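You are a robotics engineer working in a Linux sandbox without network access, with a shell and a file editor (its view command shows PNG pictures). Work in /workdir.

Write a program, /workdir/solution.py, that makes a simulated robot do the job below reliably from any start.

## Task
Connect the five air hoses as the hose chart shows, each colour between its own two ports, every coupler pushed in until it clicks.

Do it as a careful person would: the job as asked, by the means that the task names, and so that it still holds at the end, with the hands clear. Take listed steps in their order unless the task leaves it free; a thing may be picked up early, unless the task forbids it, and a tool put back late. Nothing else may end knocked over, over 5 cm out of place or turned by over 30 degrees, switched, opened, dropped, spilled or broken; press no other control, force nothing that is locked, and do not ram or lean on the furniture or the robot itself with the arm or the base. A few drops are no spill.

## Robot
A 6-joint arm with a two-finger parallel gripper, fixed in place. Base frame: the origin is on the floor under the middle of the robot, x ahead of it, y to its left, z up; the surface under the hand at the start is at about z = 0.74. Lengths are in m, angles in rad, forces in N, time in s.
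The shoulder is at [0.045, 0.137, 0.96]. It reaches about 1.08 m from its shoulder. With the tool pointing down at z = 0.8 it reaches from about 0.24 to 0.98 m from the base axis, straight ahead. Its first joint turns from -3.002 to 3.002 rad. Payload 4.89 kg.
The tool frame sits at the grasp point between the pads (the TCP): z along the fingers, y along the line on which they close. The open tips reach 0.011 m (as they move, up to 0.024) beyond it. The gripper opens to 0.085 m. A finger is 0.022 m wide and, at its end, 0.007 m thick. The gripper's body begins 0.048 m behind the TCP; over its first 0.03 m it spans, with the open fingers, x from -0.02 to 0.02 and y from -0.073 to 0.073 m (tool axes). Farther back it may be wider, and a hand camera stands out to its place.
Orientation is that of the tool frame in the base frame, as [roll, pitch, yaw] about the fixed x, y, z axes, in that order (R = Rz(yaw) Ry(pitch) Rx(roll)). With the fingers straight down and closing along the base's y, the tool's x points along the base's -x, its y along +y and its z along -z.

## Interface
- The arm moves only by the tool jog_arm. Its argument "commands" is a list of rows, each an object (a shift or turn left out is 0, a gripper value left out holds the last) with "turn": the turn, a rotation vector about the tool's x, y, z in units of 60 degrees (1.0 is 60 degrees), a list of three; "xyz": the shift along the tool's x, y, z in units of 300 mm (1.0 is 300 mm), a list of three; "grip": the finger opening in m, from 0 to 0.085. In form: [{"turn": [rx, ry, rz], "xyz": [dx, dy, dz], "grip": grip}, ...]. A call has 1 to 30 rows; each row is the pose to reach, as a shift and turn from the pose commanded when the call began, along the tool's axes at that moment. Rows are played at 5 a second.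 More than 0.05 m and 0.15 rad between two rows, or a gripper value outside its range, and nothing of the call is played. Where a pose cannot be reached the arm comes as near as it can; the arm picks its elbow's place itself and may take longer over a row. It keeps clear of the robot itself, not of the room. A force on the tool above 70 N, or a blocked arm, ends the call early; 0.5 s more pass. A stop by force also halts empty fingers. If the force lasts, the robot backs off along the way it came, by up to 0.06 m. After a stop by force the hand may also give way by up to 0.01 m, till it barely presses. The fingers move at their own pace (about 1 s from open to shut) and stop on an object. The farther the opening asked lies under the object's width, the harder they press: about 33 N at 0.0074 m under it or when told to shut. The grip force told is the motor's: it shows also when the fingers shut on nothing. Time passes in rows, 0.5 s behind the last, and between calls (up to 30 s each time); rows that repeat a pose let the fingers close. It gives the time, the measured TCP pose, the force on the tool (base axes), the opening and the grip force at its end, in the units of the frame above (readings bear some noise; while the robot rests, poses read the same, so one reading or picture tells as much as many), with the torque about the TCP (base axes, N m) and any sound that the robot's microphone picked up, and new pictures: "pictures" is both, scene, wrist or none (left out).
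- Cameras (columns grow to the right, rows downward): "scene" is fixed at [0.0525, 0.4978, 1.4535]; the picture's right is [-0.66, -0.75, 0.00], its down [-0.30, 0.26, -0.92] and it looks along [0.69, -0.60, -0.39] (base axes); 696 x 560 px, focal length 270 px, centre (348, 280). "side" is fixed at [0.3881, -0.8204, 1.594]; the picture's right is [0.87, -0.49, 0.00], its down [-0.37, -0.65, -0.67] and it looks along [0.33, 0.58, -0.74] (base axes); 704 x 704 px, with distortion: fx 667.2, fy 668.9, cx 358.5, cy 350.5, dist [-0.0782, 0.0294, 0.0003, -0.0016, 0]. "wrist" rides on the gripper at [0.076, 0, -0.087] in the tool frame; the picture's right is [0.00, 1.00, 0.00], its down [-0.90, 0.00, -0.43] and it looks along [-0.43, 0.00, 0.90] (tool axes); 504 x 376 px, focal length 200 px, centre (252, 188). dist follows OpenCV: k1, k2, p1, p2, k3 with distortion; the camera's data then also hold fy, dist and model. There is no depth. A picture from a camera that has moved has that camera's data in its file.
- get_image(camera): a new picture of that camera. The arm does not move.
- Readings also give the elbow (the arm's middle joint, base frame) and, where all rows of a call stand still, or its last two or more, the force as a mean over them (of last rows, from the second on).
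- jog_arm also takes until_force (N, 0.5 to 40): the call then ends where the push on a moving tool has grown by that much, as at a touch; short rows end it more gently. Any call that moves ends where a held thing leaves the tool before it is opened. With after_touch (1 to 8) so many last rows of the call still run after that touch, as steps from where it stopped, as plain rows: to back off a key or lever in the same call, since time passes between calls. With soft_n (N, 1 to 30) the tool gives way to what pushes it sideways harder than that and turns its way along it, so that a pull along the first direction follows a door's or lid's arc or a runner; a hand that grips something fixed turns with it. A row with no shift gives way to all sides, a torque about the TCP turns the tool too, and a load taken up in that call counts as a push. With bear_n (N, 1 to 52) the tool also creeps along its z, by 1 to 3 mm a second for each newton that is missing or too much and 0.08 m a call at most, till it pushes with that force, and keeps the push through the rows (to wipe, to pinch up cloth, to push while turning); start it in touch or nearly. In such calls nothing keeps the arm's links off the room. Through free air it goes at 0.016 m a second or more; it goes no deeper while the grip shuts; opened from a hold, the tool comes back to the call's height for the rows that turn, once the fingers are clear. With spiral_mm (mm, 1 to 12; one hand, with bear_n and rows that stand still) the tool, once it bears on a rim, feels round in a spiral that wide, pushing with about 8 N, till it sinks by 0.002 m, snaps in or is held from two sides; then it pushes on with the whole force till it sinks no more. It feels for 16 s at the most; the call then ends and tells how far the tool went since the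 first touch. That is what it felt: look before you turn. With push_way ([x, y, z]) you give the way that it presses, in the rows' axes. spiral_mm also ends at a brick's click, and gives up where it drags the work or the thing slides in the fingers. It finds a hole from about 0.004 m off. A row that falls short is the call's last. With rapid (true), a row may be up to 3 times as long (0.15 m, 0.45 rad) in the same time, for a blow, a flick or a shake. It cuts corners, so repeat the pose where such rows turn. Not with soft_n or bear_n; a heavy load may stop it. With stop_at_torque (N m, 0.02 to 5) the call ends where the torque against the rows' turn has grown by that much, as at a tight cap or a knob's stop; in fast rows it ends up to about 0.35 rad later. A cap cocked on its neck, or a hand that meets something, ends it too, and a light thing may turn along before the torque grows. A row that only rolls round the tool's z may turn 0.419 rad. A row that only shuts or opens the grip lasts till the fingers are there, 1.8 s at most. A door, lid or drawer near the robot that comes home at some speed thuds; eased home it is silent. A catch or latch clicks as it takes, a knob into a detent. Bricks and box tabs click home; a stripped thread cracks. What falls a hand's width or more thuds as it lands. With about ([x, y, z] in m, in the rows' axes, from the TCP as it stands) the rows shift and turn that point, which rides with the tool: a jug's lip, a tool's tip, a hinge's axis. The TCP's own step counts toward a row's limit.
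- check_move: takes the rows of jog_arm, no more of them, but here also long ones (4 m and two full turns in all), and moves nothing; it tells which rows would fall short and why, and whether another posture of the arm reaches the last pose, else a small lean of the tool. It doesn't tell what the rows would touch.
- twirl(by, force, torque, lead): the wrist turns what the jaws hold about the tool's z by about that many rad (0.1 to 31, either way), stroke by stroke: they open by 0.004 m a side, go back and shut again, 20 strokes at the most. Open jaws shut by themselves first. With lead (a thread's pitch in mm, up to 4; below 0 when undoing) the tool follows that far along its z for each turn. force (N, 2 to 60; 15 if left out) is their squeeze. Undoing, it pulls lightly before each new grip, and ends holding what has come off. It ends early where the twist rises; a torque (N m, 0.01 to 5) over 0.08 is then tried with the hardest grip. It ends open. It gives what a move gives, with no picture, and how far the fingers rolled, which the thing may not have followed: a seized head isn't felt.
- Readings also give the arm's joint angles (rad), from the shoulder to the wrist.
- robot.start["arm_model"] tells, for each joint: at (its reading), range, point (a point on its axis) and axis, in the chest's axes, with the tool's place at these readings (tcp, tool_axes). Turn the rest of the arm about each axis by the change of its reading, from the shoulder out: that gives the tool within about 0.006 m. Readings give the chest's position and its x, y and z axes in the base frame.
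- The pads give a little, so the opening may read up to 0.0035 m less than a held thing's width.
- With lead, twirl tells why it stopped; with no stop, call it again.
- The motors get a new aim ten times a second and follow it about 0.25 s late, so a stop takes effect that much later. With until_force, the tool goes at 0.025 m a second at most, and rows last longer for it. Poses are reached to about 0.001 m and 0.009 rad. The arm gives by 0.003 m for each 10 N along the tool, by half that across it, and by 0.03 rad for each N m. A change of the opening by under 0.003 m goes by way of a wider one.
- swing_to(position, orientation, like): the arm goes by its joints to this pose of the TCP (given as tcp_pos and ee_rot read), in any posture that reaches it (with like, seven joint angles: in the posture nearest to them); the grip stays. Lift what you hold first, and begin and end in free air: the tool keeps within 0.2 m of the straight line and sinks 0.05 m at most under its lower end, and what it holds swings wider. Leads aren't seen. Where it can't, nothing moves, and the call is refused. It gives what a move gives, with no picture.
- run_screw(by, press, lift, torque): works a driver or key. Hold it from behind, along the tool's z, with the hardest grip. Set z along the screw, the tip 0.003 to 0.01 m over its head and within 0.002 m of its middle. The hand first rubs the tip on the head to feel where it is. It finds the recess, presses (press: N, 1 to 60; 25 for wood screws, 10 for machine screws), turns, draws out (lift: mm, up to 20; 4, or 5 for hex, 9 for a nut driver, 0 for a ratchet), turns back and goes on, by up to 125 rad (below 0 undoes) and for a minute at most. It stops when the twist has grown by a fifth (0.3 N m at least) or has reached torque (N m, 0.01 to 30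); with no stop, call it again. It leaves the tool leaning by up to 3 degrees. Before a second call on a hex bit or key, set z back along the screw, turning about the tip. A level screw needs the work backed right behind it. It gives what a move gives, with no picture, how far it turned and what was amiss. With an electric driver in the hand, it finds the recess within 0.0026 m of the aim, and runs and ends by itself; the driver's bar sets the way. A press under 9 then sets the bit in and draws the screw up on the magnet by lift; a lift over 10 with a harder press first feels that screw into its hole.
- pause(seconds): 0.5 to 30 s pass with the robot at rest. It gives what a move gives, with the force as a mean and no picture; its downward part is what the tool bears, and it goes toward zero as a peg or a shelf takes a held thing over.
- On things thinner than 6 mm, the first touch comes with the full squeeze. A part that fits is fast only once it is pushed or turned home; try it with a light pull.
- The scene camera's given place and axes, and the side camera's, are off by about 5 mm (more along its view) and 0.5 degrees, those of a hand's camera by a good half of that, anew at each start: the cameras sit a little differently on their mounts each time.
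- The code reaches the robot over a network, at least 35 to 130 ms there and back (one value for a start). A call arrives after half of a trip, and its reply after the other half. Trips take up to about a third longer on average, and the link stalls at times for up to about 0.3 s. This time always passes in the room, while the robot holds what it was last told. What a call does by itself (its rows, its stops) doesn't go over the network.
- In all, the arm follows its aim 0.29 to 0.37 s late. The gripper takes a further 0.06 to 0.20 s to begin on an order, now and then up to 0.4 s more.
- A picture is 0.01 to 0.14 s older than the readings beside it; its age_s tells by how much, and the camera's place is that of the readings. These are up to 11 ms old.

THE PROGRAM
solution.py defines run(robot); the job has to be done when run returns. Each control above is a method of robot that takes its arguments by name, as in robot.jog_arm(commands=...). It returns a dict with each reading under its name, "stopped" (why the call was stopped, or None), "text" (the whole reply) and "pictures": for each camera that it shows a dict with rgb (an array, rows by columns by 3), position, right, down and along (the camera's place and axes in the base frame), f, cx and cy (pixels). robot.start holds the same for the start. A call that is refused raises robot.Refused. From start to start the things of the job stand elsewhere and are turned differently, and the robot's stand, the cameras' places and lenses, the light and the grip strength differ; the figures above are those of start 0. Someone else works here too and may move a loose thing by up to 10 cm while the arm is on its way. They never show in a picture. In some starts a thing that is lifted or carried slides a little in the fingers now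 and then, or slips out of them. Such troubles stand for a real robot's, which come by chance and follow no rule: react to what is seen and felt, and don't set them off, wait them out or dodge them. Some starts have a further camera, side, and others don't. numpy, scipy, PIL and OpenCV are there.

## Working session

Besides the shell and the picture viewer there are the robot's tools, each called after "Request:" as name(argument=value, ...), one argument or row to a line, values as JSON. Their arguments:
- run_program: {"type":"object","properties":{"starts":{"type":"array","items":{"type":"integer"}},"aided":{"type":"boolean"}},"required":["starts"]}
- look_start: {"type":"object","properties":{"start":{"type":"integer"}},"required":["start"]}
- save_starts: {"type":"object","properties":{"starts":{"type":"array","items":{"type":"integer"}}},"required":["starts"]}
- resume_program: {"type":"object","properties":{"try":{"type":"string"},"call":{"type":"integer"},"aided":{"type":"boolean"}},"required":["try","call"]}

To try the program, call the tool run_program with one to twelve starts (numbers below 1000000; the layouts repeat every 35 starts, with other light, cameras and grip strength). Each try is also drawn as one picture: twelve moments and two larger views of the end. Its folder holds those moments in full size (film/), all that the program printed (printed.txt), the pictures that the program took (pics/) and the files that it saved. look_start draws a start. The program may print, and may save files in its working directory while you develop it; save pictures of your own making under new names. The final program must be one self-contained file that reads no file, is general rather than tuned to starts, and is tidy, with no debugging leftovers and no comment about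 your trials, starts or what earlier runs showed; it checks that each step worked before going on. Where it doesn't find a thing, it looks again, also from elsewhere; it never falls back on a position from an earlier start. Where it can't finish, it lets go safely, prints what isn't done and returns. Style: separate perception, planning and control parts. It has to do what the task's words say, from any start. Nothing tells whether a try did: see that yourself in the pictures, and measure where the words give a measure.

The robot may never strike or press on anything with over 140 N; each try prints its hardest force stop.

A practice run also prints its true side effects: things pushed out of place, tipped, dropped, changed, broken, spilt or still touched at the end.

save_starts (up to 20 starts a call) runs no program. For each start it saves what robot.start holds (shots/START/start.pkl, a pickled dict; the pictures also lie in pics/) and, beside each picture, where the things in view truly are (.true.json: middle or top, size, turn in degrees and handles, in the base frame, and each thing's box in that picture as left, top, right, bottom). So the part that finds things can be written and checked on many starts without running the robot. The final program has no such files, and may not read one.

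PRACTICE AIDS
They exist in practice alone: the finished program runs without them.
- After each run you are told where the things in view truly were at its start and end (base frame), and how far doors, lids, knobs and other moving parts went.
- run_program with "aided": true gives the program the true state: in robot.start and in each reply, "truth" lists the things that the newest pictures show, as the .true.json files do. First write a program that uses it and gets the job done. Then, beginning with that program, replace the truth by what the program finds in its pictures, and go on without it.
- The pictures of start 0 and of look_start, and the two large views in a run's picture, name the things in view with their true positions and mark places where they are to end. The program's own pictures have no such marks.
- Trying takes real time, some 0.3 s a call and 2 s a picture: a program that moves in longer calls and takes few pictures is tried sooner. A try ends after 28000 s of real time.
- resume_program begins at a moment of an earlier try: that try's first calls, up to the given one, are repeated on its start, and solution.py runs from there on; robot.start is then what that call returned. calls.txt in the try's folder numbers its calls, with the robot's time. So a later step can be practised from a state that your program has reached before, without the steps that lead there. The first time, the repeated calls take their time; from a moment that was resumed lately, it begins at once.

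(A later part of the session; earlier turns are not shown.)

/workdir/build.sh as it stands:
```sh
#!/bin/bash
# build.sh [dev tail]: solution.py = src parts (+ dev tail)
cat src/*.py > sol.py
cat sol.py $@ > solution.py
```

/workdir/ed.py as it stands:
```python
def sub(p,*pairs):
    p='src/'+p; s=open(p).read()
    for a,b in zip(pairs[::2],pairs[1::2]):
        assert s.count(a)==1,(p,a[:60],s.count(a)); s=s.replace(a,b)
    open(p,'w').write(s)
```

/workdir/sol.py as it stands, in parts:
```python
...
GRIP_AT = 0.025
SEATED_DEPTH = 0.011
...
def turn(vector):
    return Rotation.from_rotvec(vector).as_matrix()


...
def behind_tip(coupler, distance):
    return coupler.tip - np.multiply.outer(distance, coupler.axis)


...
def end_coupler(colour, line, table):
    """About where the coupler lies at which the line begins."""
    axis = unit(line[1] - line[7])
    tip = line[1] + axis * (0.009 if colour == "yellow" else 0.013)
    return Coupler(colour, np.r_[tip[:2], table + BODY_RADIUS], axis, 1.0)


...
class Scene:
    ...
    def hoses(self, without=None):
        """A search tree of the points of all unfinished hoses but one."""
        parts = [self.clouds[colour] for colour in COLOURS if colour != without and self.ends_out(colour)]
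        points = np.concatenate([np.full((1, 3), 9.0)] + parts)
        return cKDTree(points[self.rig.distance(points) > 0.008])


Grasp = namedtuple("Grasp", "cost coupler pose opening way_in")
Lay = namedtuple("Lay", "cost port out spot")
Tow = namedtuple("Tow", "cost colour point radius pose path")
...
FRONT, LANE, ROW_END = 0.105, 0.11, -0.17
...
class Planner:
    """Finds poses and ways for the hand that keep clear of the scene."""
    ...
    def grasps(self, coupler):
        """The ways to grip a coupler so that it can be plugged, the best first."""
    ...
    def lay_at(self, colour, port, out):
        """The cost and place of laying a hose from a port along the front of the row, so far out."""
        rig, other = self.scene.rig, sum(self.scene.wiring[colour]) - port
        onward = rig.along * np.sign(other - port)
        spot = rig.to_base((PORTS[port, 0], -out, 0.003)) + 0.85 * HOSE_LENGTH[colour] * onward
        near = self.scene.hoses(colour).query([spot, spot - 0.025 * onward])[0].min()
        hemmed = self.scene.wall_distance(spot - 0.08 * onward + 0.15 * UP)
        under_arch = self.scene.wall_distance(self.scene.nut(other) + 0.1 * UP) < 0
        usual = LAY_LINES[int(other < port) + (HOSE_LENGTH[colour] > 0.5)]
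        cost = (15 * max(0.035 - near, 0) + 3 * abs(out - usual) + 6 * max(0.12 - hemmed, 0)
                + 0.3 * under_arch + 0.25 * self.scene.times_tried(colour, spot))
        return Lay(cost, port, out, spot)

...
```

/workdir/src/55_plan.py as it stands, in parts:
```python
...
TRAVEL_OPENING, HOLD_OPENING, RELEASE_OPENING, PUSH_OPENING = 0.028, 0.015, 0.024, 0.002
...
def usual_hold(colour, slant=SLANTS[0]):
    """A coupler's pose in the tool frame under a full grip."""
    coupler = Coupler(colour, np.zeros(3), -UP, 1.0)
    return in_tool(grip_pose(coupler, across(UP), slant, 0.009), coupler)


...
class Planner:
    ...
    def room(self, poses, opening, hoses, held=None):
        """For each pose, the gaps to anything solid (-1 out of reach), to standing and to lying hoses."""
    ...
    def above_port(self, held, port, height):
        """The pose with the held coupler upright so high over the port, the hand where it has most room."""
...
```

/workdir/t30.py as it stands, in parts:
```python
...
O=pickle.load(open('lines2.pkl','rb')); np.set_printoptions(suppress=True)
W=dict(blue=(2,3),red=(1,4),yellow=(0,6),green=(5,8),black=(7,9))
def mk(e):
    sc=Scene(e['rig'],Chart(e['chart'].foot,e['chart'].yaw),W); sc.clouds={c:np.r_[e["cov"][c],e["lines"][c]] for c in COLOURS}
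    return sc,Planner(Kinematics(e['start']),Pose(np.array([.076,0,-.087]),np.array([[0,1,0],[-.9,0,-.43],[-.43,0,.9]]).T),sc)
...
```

View /workdir/v/a.png

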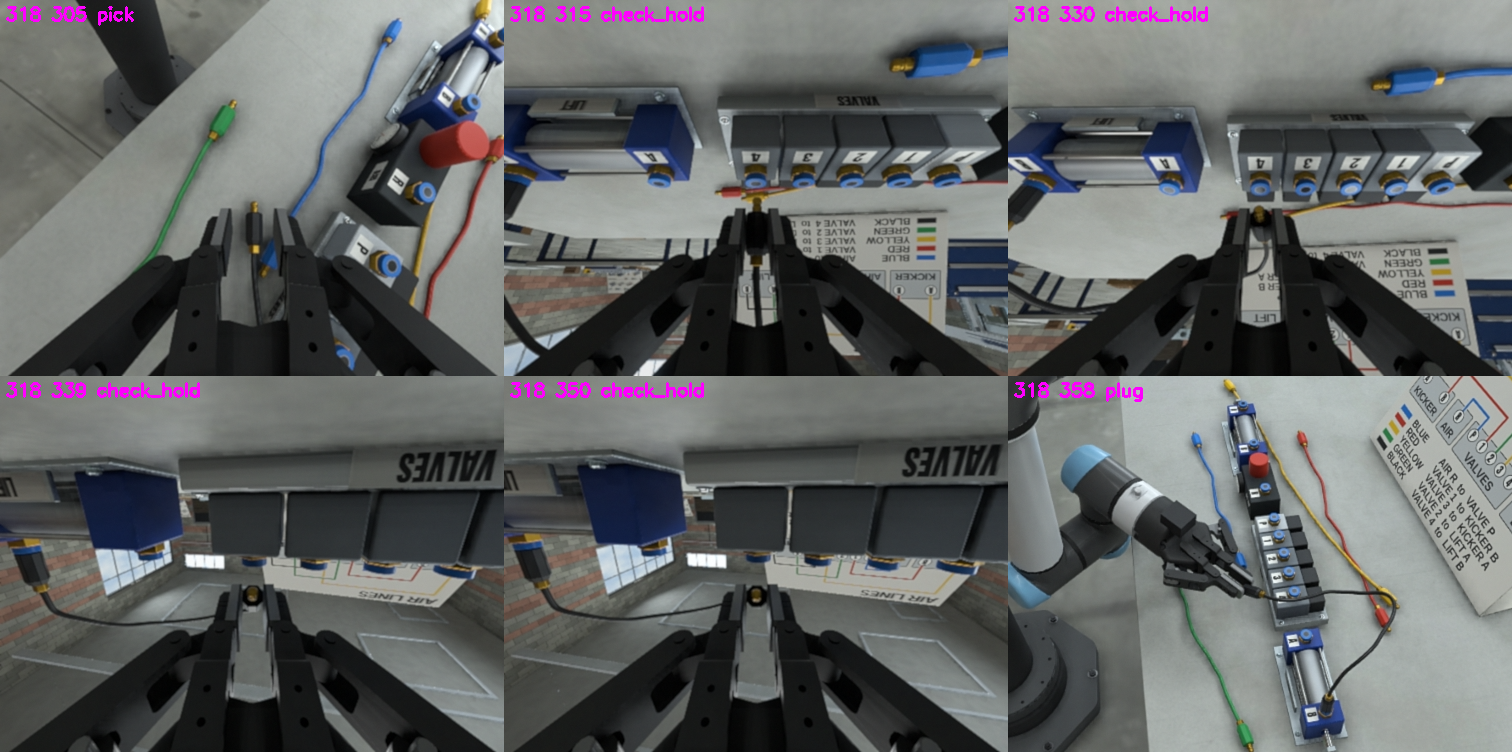

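```bash
cd /workdir && grep -l "passed its limit\|leant on" runs/0{18,19,22,29,30}_*/log.txt; cat > t39.py <<'E'
import re,glob,numpy as np
num=lambda s:np.array([float(x) for x in re.findall(r'-?\d+\.?\d*',s)])
rows=[]
for f in sorted(glob.glob('runs/01[89]_*/log.txt')+glob.glob('runs/022_*/log.txt')+glob.glob('runs/029_*/log.txt')+glob.glob('runs/030_*/log.txt')):
    L=open(f).read().split('\n'); op=None
    for i,l in enumerate(L):
        if ' PLUG ' in l:
            col,port=l.split()[3:5]; h=num(l[l.index('C('):]); j=i+1; fit=None; sp=[]; o=None; g=None
            for k in range(i,0,-1):
                if ' grasps ' in L[k]: g=L[k][L[k].index('[G('):] if '[G(' in L[k] else ''; break
            while j<len(L) and not re.search(' (PLUG|inspect|chart|SETBACK|seat_lift) ',L[j]):
                if 'carry' in L[j] and o is None: o=float(re.search(r'open (\S+)',L[j])[1])
                if 'fit_held' in L[j] and fit is None: fit=num(L[j][L[j].index('C('):])
                if 'SPIRAL' in L[j]:
                    m=re.search(r'first touch: (\[.*?\])',L[j]); sp.append(('S' if 'snap' in L[j] else '-')+(str((num(m[1])*1e3).round(1).tolist()).replace(' ','') if m else ''))
                if 'set_grip [0.0170' in L[j]: sp.append('HI')
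                if 'is_held_down' in L[j]: sp.append(l and L[j].split()[-1][0])
                j+=1
            if fit is None: continue
            a0,a1=[np.degrees(np.arctan2(x[4],x[5])) for x in (h,fit)]
            rows.append((f[5:8]+f[14:-8],col[:3],port,o,round(a0),round(a1-a0),(fit[:3]-h[:3]).round(1).tolist(),fit[6],sp,g[:8]))
print(len(rows)); d=np.array([r[5] for r in rows]); print('dangle pct',np.percentile(d,[0,1,5,50,95,99,100])); print('open',np.percentile([r[3] for r in rows],[0,5,50,95,99,100]))
for r in rows:
    if abs(r[5])>6 or r[8][:1] and r[8][0][0]!='S' or 'F' in r[8]: print(*r)
E
python t39.py | cut -c1-190
```

```text
runs/030_start318/log.txt
603
dangle pct [-20.  -5.  -4.   0.   5.   8.   9.]
open [0.0144  0.0146  0.0149  0.01599 0.0161  0.0162 ]
018178 blu 3 0.0147 49 0 [-0.6, -0.7, 0.1] 0.91 ['-[-1.5,0.3,-6.2]', 'HI', 'T'] [G(0.00 
018184 yel 0 0.0146 60 1 [-0.3, 0.9, 0.5] 0.98 ['-[0.6,-5.8,-0.1]', 'S[-2.4,-0.1,-10.2]', 'T'] [G(0.13 
018189 red 4 0.0151 60 -7 [-1.4, 1.1, 3.2] 0.9 ['S[-0.8,-0.4,-13.9]', 'T'] [G(0.97 
018191 yel 6 0.0146 49 7 [0.7, 1.0, -1.5] 0.98 ['S[-2.9,-0.1,-11.1]', 'T'] [G(0.05 
019214 blu 2 0.0145 50 7 [2.5, -0.2, -0.6] 0.91 ['S[-0.1,0.8,-15.4]', 'T'] [G(0.25 
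019228 bla 7 0.0149 50 7 [0.9, 0.9, -1.6] 0.93 ['S[-1.5,-0.4,-12.2]', 'T'] [G(0.05 
019228 red 1 0.015 50 9 [2.2, 0.6, -2.7] 0.94 ['S[1.8,-0.8,-10.8]', 'T'] [G(0.05 
019228 red 1 0.0148 50 1 [-3.1, 0.8, -1.3] 0.92 ['-[-2.4,-0.2,-6.3]', 'HI', 'T'] 
019230 gre 5 0.0146 50 -1 [-1.1, 0.4, 0.2] 0.91 ['-[-1.2,0.1,-6.4]', 'HI', 'T'] [G(0.06 
019231 gre 5 0.0146 50 -2 [-1.2, 0.0, 0.3] 0.93 ['-[1.2,0.1,-3.8]', 'HI', 'T'] [G(0.05 
019232 bla 9 0.0145 49 -1 [-0.7, -0.5, 0.6] 0.91 ['-[0.7,-0.1,-4.6]', 'HI', 'T'] [G(0.00 
019235 bla 9 0.0148 50 1 [-1.3, -0.5, 0.0] 0.9 ['-[-2.0,0.2,-4.2]', 'HI', 'T'] [G(0.00 
019235 yel 6 0.0147 50 7 [1.0, -0.5, -0.5] 0.97 ['S[-0.8,-0.2,-9.1]', 'T'] [G(0.05 
019236 blu 3 0.0155 50 7 [0.1, 0.9, -0.4] 0.85 ['S[-2.6,-0.3,-7.4]', 'T'] [G(0.01 
022185 red 4 0.0148 55 -20 [-7.1, -0.7, 5.7] 0.73 ['-[-0.3,-0.7,-6.7]', 'HI', '-[-11.3,-2.5,-12.2]', 'HI', '-[-10.6,-1.1,-11.7]', 'HI', '-[-11.1,0.4,-12.1]', 'HI'] [G(1.63 
022185 red 4 0.0157 50 -8 [-3.3, -0.6, 4.4] 0.71 ['-[-2.1,-0.8,-9.3]', 'HI', '-[-6.5,-1.8,-7.1]', 'HI', '-[-4.0,0.2,-14.0]', 'HI', '-[-3.8,-0.8,-14.8]', 'HI'] [G(1.85 
022249 bla 7 0.0149 51 9 [3.9, -0.4, 0.2] 0.91 ['S[1.3,2.2,-12.2]', 'T'] [G(0.03 
022249 blu 3 0.0161 50 3 [0.4, -1.0, -0.7] 0.89 ['-[0.0,1.2,-5.8]', 'HI', 'T'] [G(0.12 
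022265 gre 8 0.0149 49 7 [1.3, -0.8, -2.1] 0.94 ['S[-0.7,0.5,-12.4]', 'T'] [G(0.14 
022272 gre 5 0.0159 50 1 [-0.9, 0.8, -0.7] 0.93 ['-[-1.5,-0.2,-5.7]', 'HI', 'T'] [G(0.08 
022272 red 4 0.015 59 0 [-0.3, 1.0, 1.0] 0.93 ['-[1.4,1.2,-5.8]', 'HI', 'T'] [G(0.73 
029281 yel 6 0.0144 50 8 [1.7, 0.3, -2.3] 0.98 ['S[-0.1,-0.4,-13.0]', 'T'] [G(0.11 
029282 bla 9 0.0147 60 -9 [-2.7, -0.2, 2.3] 0.92 ['-[-0.6,-0.8,-4.7]', 'HI', 'T'] [G(0.13 
029282 yel 6 0.015 60 -1 [-1.9, -0.5, 2.8] 0.96 ['-[1.2,1.0,-5.0]', 'HI', 'T'] [G(0.24 
029282 yel 6 0.0147 50 8 [0.8, -0.5, -0.6] 0.96 ['S[-1.3,0.1,-9.0]', 'T'] 
029286 bla 9 0.015 50 -1 [-1.9, -0.5, 1.6] 0.92 ['-[-0.5,1.4,-6.2]', 'HI', 'T'] [G(0.05 
029287 bla 9 0.0144 50 -2 [-0.7, 0.1, 1.3] 0.92 ['-[-2.2,0.1,-5.6]', 'HI', 'T'] [G(0.00 
029295 gre 5 0.0156 50 0 [-0.4, -0.5, 0.4] 0.93 ['-[-0.7,-0.6,-3.8]', 'HI', 'T'] [G(0.02 
029299 bla 9 0.0147 49 3 [0.8, -0.5, -0.2] 0.92 ['-[2.3,1.2,-9.8]', 'HI', 'T'] [G(0.00 
029303 yel 6 0.0148 49 9 [2.4, -1.0, -1.0] 0.97 ['S[-0.9,0.3,-7.4]', 'T'] [G(0.05 
029325 bla 7 0.0148 60 -6 [-1.7, 0.0, 1.8] 0.94 ['-[-2.3,0.2,-8.0]', 'HI', 'T'] [G(0.13 
029330 red 4 0.0149 60 -3 [-2.0, 0.7, 3.0] 0.87 ['-[0.5,-1.3,-3.8]', 'HI', 'T'] [G(0.67 
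029330 yel 6 0.0145 50 8 [0.3, 0.4, -1.5] 0.97 ['S[-1.1,-0.1,-8.3]', 'T'] [G(0.05 
029330 yel 0 0.0148 50 8 [0.6, 1.0, -1.1] 0.96 ['S[0.0,0.1,-11.9]', 'T'] [G(0.05 
030318 bla 7 0.0156 40 -12 [-6.0, 0.2, 3.3] 0.72 ['-[-3.4,-3.1,-9.5]', 'HI', '-[-0.9,0.7,0.0]', '-', '-[0.7,2.7,1.9]'] [G(0.44 
030328 blu 3 0.016 49 7 [4.4, 0.4, -0.2] 0.92 ['S[0.9,-0.4,-10.1]', 'T'] [G(0.01 
030328 gre 5 0.015 60 0 [-0.4, 0.3, 0.6] 0.93 ['-[0.5,-0.6,-2.8]', 'HI', 'T'] [G(0.15 
030328 yel 0 0.015 50 7 [0.1, 0.5, -1.0] 0.97 ['S[-1.9,-0.2,-11.3]', 'T'] [G(0.05 
030331 bla 9 0.0155 49 -4 [-1.8, -0.1, 1.1] 0.91 ['-[-3.5,-0.4,-5.9]', 'HI', 'T'] [G(0.05 
030333 bla 7 0.0161 49 9 [0.3, -1.0, -0.2] 0.94 ['-[0.6,0.7,-9.6]', 'HI', 'T'] [G(0.02 
030337 gre 5 0.0148 50 0 [-1.6, 1.1, -0.1] 0.89 ['-[-1.7,0.0,-6.3]', 'HI', 'T'] [G(0.04 
```

```bash
cd /workdir && cat t30.py t36.py | head -70; python - <<'E'
import re,glob,numpy as np,collections
S=collections.defaultdict(list)
for f in glob.glob('runs/0[123][0289]_*/log.txt'):
    if f[5:8]<'018': continue
    for l in open(f):
        if 'fit_held' in l: S[re.search(r'C\((\w+)',l)[1]].append(float(l.strip().split()[-1][:-1]) if l.strip().endswith(')') else 1)
for c in S: print(c,len(S[c]),sorted(S[c])[:12])
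E
```

```text
from dl import *
O=pickle.load(open('lines2.pkl','rb')); np.set_printoptions(suppress=True)
W=dict(blue=(2,3),red=(1,4),yellow=(0,6),green=(5,8),black=(7,9))
def mk(e):
    sc=Scene(e['rig'],Chart(e['chart'].foot,e['chart'].yaw),W); sc.clouds={c:np.r_[e["cov"][c],e["lines"][c]] for c in COLOURS}
    return sc,Planner(Kinematics(e['start']),Pose(np.array([.076,0,-.087]),np.array([[0,1,0],[-.9,0,-.43],[-.43,0,.9]]).T),sc)
def f(T,L):
    if T is None: return 'NONE'
    i=np.linalg.norm(L-T.point,axis=1).argmin(); return f's{min(i,len(L)-i)*5}'
if __name__=='__main__':
  for k,e in O.items():
    rig=e['rig']; sc,P=mk(e); L={c:min(l,l[::-1],key=lambda w:rig.to_rig(w[0])[0]) for c,l in e['lines'].items()}
    g=lambda c:' '.join('%.1f'%min([x.cost for x in P.grasps(end_coupler(c,l,rig.table))]+[9]) for l in (L[c],L[c][::-1]))
    o=[k,round(rig.origin[0],2),*[c[0]+'%d,%d'%tuple(rig.to_rig(L[c][0])[:2]*1e3) for c in ('black','red','yellow')],'| B',g('black'),f(P.fetch('black',L['black']),L['black'])]
    sc.seated={7,9,5,8,2,3}
    o+=['| R',g('red'),f(P.fetch('red',L['red']),L['red']),'| Y',f(P.fetch('yellow',L['yellow']),L['yellow'])]
    sc.seated|={1,4}
    o+=[g('yellow'),f(P.fetch('yellow',L['yellow']),L['yellow'])]
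    print(*o,flush=True)
import sys,re,glob,collections
import numpy as np
R=collections.defaultdict(list)
for d in sys.argv[1:]:
    lay=None
    for l in open(d+'/log.txt'):
        if ' LAY ' in l:
            m=re.search(r'p(\d) \[([^\]]*)\]',l); lay=(int(m[1]),[float(x) for x in m[2].split()])
        elif lay and ' inspect ' in l:
            m=re.search(r'V\] C\((\w+) \[([^\]]*)\]',l); p=[float(x) for x in m[2].split()]
            R[m[1],lay[0],int(lay[1][1])].append((int(p[1]),int(p[0]-lay[1][0]))); lay=None
        elif lay and 'SETBACK' in l: R['miss',lay[0],int(lay[1][1])].append((0,d.split('start')[1])); lay=None
for k in sorted(R): print(k,sorted(v[0] for v in R[k]) if k[0]!='miss' else R[k])
black 122 [0.42, 0.52, 0.63, 0.72, 0.82, 0.83, 0.88, 0.88, 0.89, 0.89, 0.89, 0.89]
blue 120 [0.79, 0.81, 0.82, 0.84, 0.84, 0.85, 0.85, 0.85, 0.85, 0.85, 0.85, 0.85]
green 121 [0.84, 0.87, 0.87, 0.88, 0.88, 0.88, 0.89, 0.89, 0.89, 0.89, 0.89, 0.89]
red 131 [0.52, 0.53, 0.71, 0.73, 0.74, 0.75, 0.77, 0.77, 0.77, 0.86, 0.86, 0.86]
yellow 119 [0.94, 0.96, 0.96, 0.96, 0.96, 0.96, 0.96, 0.96, 0.96, 0.96, 0.96, 0.97]
```

```bash
cd /workdir && cp -r src src_030 && cat > t40.py <<'E'
import sys,re,glob,collections
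import numpy as np
R=collections.defaultdict(list)
for d in sys.argv[1:]:
    lay=None; L=open(d+'/log.txt').read().split('\n')
    for i,l in enumerate(L):
        if ' LAY ' in l:
            m=re.search(r'L\((\S+) p(\d) \[([^\]]*)\]',l); lay=(int(m[2]),[float(x) for x in m[3].split()],float(m[1]))
        elif lay and ' inspect ' in l:
            m=re.search(r'V\] C\((\w+) \[([^\]]*)\] \[([^\]]*)\]',l); p=np.array([float(x) for x in m[2].split()]); a=np.array([float(x) for x in m[3].split()]); p=p-25*a
            g=re.search(r'G\((\S+)',L[i+1]); g=float(g[1]) if g else 9
            R[m[1],lay[0],int(lay[1][1])].append((p[1],p[0]-lay[1][0],g,lay[2],d[-3:])); lay=None
        elif lay and 'SETBACK' in l: lay=None
for k in sorted(R):
    A=np.array([v[:3] for v in R[k]]); print(k,len(A),'v',np.percentile(A[:,0],[0,50,100]).round(),'du',np.percentile(A[:,1],[0,50,100]).round(),[(v[4],v[2],v[3]) for v in R[k] if v[2]>0.4])
E
python t40.py runs/022_* runs/029_* runs/030_*
```

```text
('black', 7, -135) 3 v [-120. -113.  -97.] du [-75. -22. -16.] [('330', 0.52, 0.09)]
('black', 7, -105) 9 v [-89. -78. -68.] du [-12.  -7.   0.] []
('black', 9, -165) 3 v [-131. -126. -109.] du [37. 38. 50.] [('257', 0.58, 0.09), ('265', 1.34, 0.15), ('281', 0.57, 0.28)]
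('black', 9, -160) 5 v [-131. -111. -102.] du [ 6. 27. 70.] [('323', 0.47, 0.18), ('326', 1.52, 0.07), ('328', 1.68, 0.07), ('332', 0.56, 0.42)]
('black', 9, -135) 12 v [-120.  -98.  -84.] du [ 2. 20. 60.] [('272', 0.67, 0.07), ('285', 1.38, 0.12), ('318', 0.44, 0.26), ('328', 0.93, 0.35)]
('black', 9, -105) 4 v [-80. -75. -46.] du [-13.   2.   5.] [('318', 1.72, 0.09), ('336', 9, 0.28)]
('blue', 2, -165) 8 v [-117.  -99.  -56.] du [-65. -57. -44.] [('287', 0.77, 0.18)]
('blue', 2, -160) 4 v [-115. -108. -104.] du [-61. -52. -46.] []
('blue', 2, -135) 5 v [-96. -77. -53.] du [-47. -43. -30.] []
('blue', 2, -105) 8 v [-72. -65. -59.] du [-32. -26. -23.] []
('blue', 3, -135) 11 v [-84. -75. -46.] du [27. 36. 40.] []
('green', 5, -135) 5 v [-111.  -83.  -79.] du [-33. -19. -15.] []
('green', 5, -105) 2 v [-68. -58. -47.] du [-12.  -7.  -3.] [('190', 1.88, 0.0)]
('green', 8, -165) 1 v [-125. -125. -125.] du [27. 27. 27.] []
('green', 8, -135) 28 v [-125.  -91.  -73.] du [ 8. 18. 40.] []
('red', 1, -135) 35 v [-124. -105.  -93.] du [-104.  -16.    2.] [('180', 0.75, 0.09), ('185', 1.63, 0.09), ('190', 0.79, 0.09), ('245', 0.78, 0.09), ('249', 0.79, 0.09), ('257', 0.75, 0.09), ('265', 0.92, 0.09), ('271', 0.64, 0.09), ('272', 0.73, 0.09), ('274', 0.73, 0.09), ('279', 0.73, 0.09), ('281', 0.75, 0.09), ('285', 0.67, 0.09), ('286', 1.05, 0.09), ('287', 0.95, 0.09), ('295', 0.78, 0.09), ('299', 0.92, 0.09), ('303', 0.64, 0.09), ('320', 0.71, 0.09), ('330', 0.67, 0.09), ('318', 0.67, 0.09), ('323', 0.77, 0.09), ('324', 0.82, 0.09), ('326', 0.71, 0.09), ('328', 0.8, 0.09), ('329', 0.69, 0.09), ('331', 0.79, 0.09), ('332', 0.68, 0.09), ('333', 0.72, 0.09), ('336', 0.73, 0.09), ('337', 1.02, 0.09), ('365', 0.73, 0.09)]
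('red', 4, -135) 1 v [-85. -85. -85.] du [30. 30. 30.] []
('yellow', 0, -135) 1 v [-121. -121. -121.] du [-74. -74. -74.] []
('yellow', 6, -165) 4 v [-166. -137. -126.] du [30. 36. 71.] []
('yellow', 6, -160) 11 v [-190. -136.  -52.] du [ -4.  18. 122.] [('323', 9, 0.0)]
('yellow', 6, -135) 23 v [-143.  -83.  -49.] du [-13.  53. 151.] [('180', 9, 0.0), ('274', 0.74, 0.0), ('277', 0.42, 0.0), ('282', 9, 0.0), ('299', 9, 0.0), ('303', 1.35, 0.0), ('320', 9, 0.0)]
```

```bash
cd /workdir && cat ed.py && python - <<'E'
from ed import sub
sub('55_plan.py','''Lay = namedtuple("Lay", "cost port out spot")''','''Lay = namedtuple("Lay", "cost port out spot landing")''',
'''        """The cost and place of laying a hose from a port along the front of the row, so far out."""''',
'''        """Laying a hose from a port along the front of the row, so far out.

        Its free end is let down on the spot, and is drawn in to the landing as the held end goes to the port.
        """''',
'''        near = self.scene.hoses(colour).query([spot, spot - 0.025 * onward])[0].min()
''','''        landing = spot + 0.7 * (out - 0.08) * rig.back - 0.6 * (out - FRONT) * onward
        near = self.scene.hoses(colour).query([landing, landing - 0.025 * onward])[0].min()
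''',
'''(15 * max(0.035 - near, 0) + 3''','''(15 * max(0.05 - near, 0) + 3''',
'''return Lay(cost, port, out, spot)''','''return Lay(cost, port, out, spot, landing)''')
E
cat > t41.py <<'E'
from t30 import *
import sol
def old(P,colour,port,out):
    l=P.lay_at0(colour,port,out); onward=P.scene.rig.along*np.sign(sum(W[colour])-2*port); H=P.scene.hoses(colour)
    n1=H.query([l.landing,l.landing-0.025*onward])[0].min(); n0=H.query([l.spot,l.spot-0.025*onward])[0].min()
    return l._replace(cost=l.cost-15*max(.05-n1,0)+15*max(.035-n0,0))
Planner.lay_at0=Planner.lay_at
for k,e in O.items():
    rig=e['rig']; sc,P=mk(e); o=[k]
    for c in ('red','yellow'): sc.clouds[c]=np.zeros((0,3))
    for col in ('black','blue'):
        L=e['lines'][col]; C=[end_coupler(col,l,rig.table) for l in (L,L[::-1])]; G=[min([x.cost for x in P.grasps(c)]+[9]) for c in C]
        for fn in (old,Planner.lay_at0):
            Planner.lay_at=fn
            g,l=min(((g,P.lay(c)) for g,c in zip(G,C)),key=lambda x:x[0]+x[1].cost)
            onward=rig.along*np.sign(sum(W[col])-2*l.port); n=sc.hoses(col).query([l.landing,l.landing-0.025*onward])[0].min()
            o+=[f'g{g:.1f} p{l.port} {l.out*1e3:.0f} n{min(n,.099)*1e3:.0f}','>' if fn is old else '|']
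        sc.seated|=set(W[col])
    print(*o,flush=True)
E
./build.sh && python t41.py
```

```text
def sub(p,*pairs):
    p='src/'+p; s=open(p).read()
    for a,b in zip(pairs[::2],pairs[1::2]):
        assert s.count(a)==1,(p,a[:60],s.count(a)); s=s.replace(a,b)
    open(p,'w').write(s)
0 g0.1 p7 105 n99 > g0.1 p7 105 n99 | g0.2 p2 160 n7 > g0.2 p2 105 n21 |
1 g0.0 p7 105 n99 > g0.0 p7 105 n99 | g0.1 p3 135 n99 > g0.1 p3 135 n99 |
2 g0.0 p7 105 n99 > g0.0 p7 105 n99 | g0.0 p2 160 n23 > g0.0 p2 105 n33 |
3 g0.0 p7 105 n71 > g0.0 p7 105 n71 | g0.0 p2 105 n53 > g0.0 p2 105 n53 |
4 g0.1 p7 105 n99 > g0.1 p7 105 n99 | g0.0 p2 105 n59 > g0.0 p2 135 n52 |
5 g0.0 p7 105 n35 > g0.0 p7 105 n35 | g0.2 p3 135 n99 > g0.2 p3 135 n99 |
6 g0.0 p7 105 n99 > g0.0 p7 105 n99 | g0.0 p3 135 n99 > g0.0 p3 135 n99 |
7 g0.0 p7 105 n99 > g0.0 p7 105 n99 | g0.0 p2 160 n1 > g0.0 p2 105 n15 |
8 g0.0 p7 105 n96 > g0.0 p7 105 n96 | g0.0 p2 105 n42 > g0.0 p2 105 n42 |
9 g0.0 p7 105 n99 > g0.0 p7 105 n99 | g0.0 p2 160 n16 > g0.0 p2 105 n33 |
10 g0.0 p7 105 n30 > g0.0 p7 160 n42 | g0.0 p2 135 n47 > g0.0 p2 135 n47 |
11 g0.0 p7 105 n99 > g0.0 p7 105 n99 | g0.0 p2 135 n3 > g0.0 p2 160 n8 |
12 g0.0 p9 160 n17 > g0.0 p9 160 n17 | g0.0 p2 105 n48 > g0.0 p2 105 n48 |
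13 g0.0 p9 160 n1 > g0.0 p9 135 n6 | g0.0 p2 135 n1 > g0.8 p3 135 n99 |
14 g0.0 p7 105 n99 > g0.0 p7 105 n99 | g0.0 p2 160 n12 > g0.0 p2 105 n29 |
15 g0.0 p9 160 n1 > g0.0 p9 105 n9 | g0.0 p3 135 n99 > g0.0 p3 135 n99 |
16 g0.0 p7 105 n59 > g0.0 p7 105 n59 | g0.2 p3 135 n99 > g0.2 p3 135 n99 |
17 g0.0 p7 105 n99 > g0.0 p7 105 n99 | g0.0 p2 105 n53 > g0.0 p2 105 n53 |
18 g0.0 p7 105 n99 > g0.0 p7 105 n99 | g0.0 p2 160 n12 > g0.3 p3 135 n54 |
19 g0.0 p7 105 n24 > g0.0 p7 105 n24 | g0.0 p2 160 n1 > g0.0 p2 105 n11 |
20 g0.0 p7 135 n9 > g0.0 p9 105 n27 | g0.0 p2 160 n2 > g0.0 p2 105 n11 |
21 g0.0 p7 105 n58 > g0.0 p7 105 n58 | g0.1 p3 135 n99 > g0.1 p3 135 n99 |
22 g0.0 p7 105 n71 > g0.0 p7 105 n71 | g0.0 p3 135 n99 > g0.0 p3 135 n99 |
23 g0.0 p7 105 n99 > g0.0 p7 105 n99 | g0.2 p2 135 n1 > g0.2 p2 135 n1 |
24 g0.0 p7 105 n99 > g0.0 p7 105 n99 | g0.0 p2 160 n14 > g0.0 p2 105 n29 |
25 g0.0 p7 105 n99 > g0.0 p7 105 n99 | g0.0 p3 135 n57 > g0.0 p3 135 n57 |
26 g0.0 p7 105 n99 > g0.0 p7 105 n99 | g0.0 p2 160 n1 > g0.0 p2 105 n10 |
27 g0.0 p9 135 n17 > g0.0 p9 160 n24 | g0.2 p2 105 n69 > g0.2 p2 135 n66 |
28 g0.0 p7 105 n99 > g0.0 p7 105 n99 | g0.0 p2 160 n20 > g0.0 p2 105 n37 |
30 g0.0 p7 105 n99 > g0.0 p7 105 n99 | g0.0 p2 135 n27 > g0.0 p2 160 n34 |
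31 g0.0 p7 105 n90 > g0.0 p7 105 n90 | g0.6 p2 105 n41 > g0.6 p2 135 n41 |
33 g0.0 p9 105 n45 > g0.0 p9 105 n45 | g0.0 p2 105 n64 > g0.0 p2 135 n52 |
```

```bash
cd /workdir && python - <<'E'
from ed import sub
sub('55_plan.py','''        near = self.scene.hoses(colour).query([landing, landing - 0.025 * onward])[0].min()
''','''        near = self.scene.hoses(colour).query([spot, spot - 0.025 * onward])[0].min()
''','''(15 * max(0.05 - near, 0) + 3''','''(15 * max(0.035 - near, 0) + 3''')
E
./build.sh; cat > t42.py <<'E'
from t30 import *
for k in (0,3,19,23,27):
    e=O[k]; sc,P=mk(e)
    for s in (20,25,32,40,50,60,64,68,72):
        h0=usual_hold('black',np.radians(min(max(s,32),60))); d=np.radians(s-min(max(s,32),60)); R=turn(np.array([0,d,0])); m=behind_tip(h0,GRIP_AT)
        h=h0._replace(axis=R@h0.axis,tip=m+R@h0.axis*GRIP_AT)
        print(k,s,round(np.degrees(np.arctan2(h.axis[0],h.axis[2]))),[int(round(P.room([P.above_port(h,p,-SEATED_DEPTH)],HOLD_OPENING,sc.hoses()).solid[0]*1e3)) for p in range(10)]) if k in(3,23) else 0
E
python t42.py
```

```text
3 20 20 [4, 4, 4, 4, 4, 4, 4, 4, 4, 4]
3 25 25 [3, 3, 3, 3, 3, 3, 3, 3, 3, 3]
3 32 32 [3, 3, 3, 3, 3, 3, 3, 3, 3, 3]
3 40 40 [1, 1, 2, 1, 1, 1, 1, 1, 1, 1]
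3 50 50 [0, 0, 0, 0, 0, 0, 0, 0, 0, 0]
3 60 60 [2, 2, 2, 2, 2, 2, 2, 2, 2, 2]
3 64 64 [2, 2, 2, 2, 2, 2, 2, 2, 2, 2]
3 68 68 [2, 2, 2, 2, 2, 2, 2, 2, 2, 2]
3 72 72 [2, 2, 2, 2, 2, 2, 2, 2, 2, 2]
23 20 20 [4, 4, 4, 4, 4, 4, 4, 4, 4, 4]
23 25 25 [3, 3, 3, 3, 3, 3, 3, 3, 3, 3]
23 32 32 [3, 3, 3, 3, 3, 3, 3, 3, 3, 3]
23 40 40 [1, 1, 2, 1, 1, 1, 1, 1, 1, 1]
23 50 50 [0, 0, 0, 0, 0, 0, 0, 0, 0, 0]
23 60 60 [2, 2, 2, 2, 2, 2, 2, 2, 2, 2]
23 64 64 [2, 2, 2, 2, 2, 2, 2, 2, 2, 2]
23 68 68 [2, 2, -1, 2, -1000, -1000, -1000, 2, 2, 2]
23 72 72 [2, -1000, -1000, -1000, -1000, -1000, -1000, 2, 2, 2]
```

```bash
cd /workdir && cat > t43.py <<'E'
import re,glob,numpy as np
num=lambda s:np.array([float(x) for x in re.findall(r'-?\d+\.?\d*',s)])
P=lambda l:num(re.search(r'P\(\[(.*?)\]\)',l)[1])
ok=[];hi=[]
for f in sorted(glob.glob('runs/01[89]_*/log.txt')+glob.glob('runs/022_*/log.txt')+glob.glob('runs/029_*/log.txt')+glob.glob('runs/030_*/log.txt')):
    L=open(f).read().split('\n')
    for i,l in enumerate(L):
        if ' feel_in ' in l:
            c=[x for x in L[i-4:i] if ' carry ' in x]
            if not c: continue
            d=(P(l)-P(c[-1])); 
            if 'snap' in L[i-1]: ok.append(np.hypot(*d[:2]))
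            else: hi.append((f[15+0:-8][-3:],round(float(np.hypot(*d[:2])),1),round(float(d[2]+14),1)))
print(np.percentile(ok,[50,90,99,100])); print(hi)
E
python t43.py
```

```text
[1.61245155 2.90860589 4.1920029  5.29528092]
[('78', 1.7, -9.3), ('84', 5.9, -1.3), ('28', 4.5, -13.4), ('30', 2.6, -10.4), ('31', 1.1, -8.3), ('32', 0.4, -8.5), ('35', 2.2, -10.8), ('85', 4.8, -4.0), ('85', 15.4, -20.5), ('85', 8.7, -21.0), ('85', 13.1, -23.7), ('85', 2.7, -9.8), ('85', 13.2, -23.6), ('85', 4.0, -22.3), ('85', 4.0, -22.3), ('49', 4.7, -9.8), ('72', 1.9, -12.0), ('72', 3.0, -12.8), ('82', 2.8, -9.8), ('82', 2.5, -10.3), ('86', 2.1, -11.2), ('87', 2.3, -7.1), ('95', 1.9, -9.6), ('99', 1.2, -9.3), ('25', 4.1, -10.6), ('30', 2.0, -8.6), ('18', 5.2, -4.8), ('28', 1.7, -8.0), ('31', 4.5, -12.5), ('33', 0.9, -11.3), ('37', 1.1, -9.6)]
```

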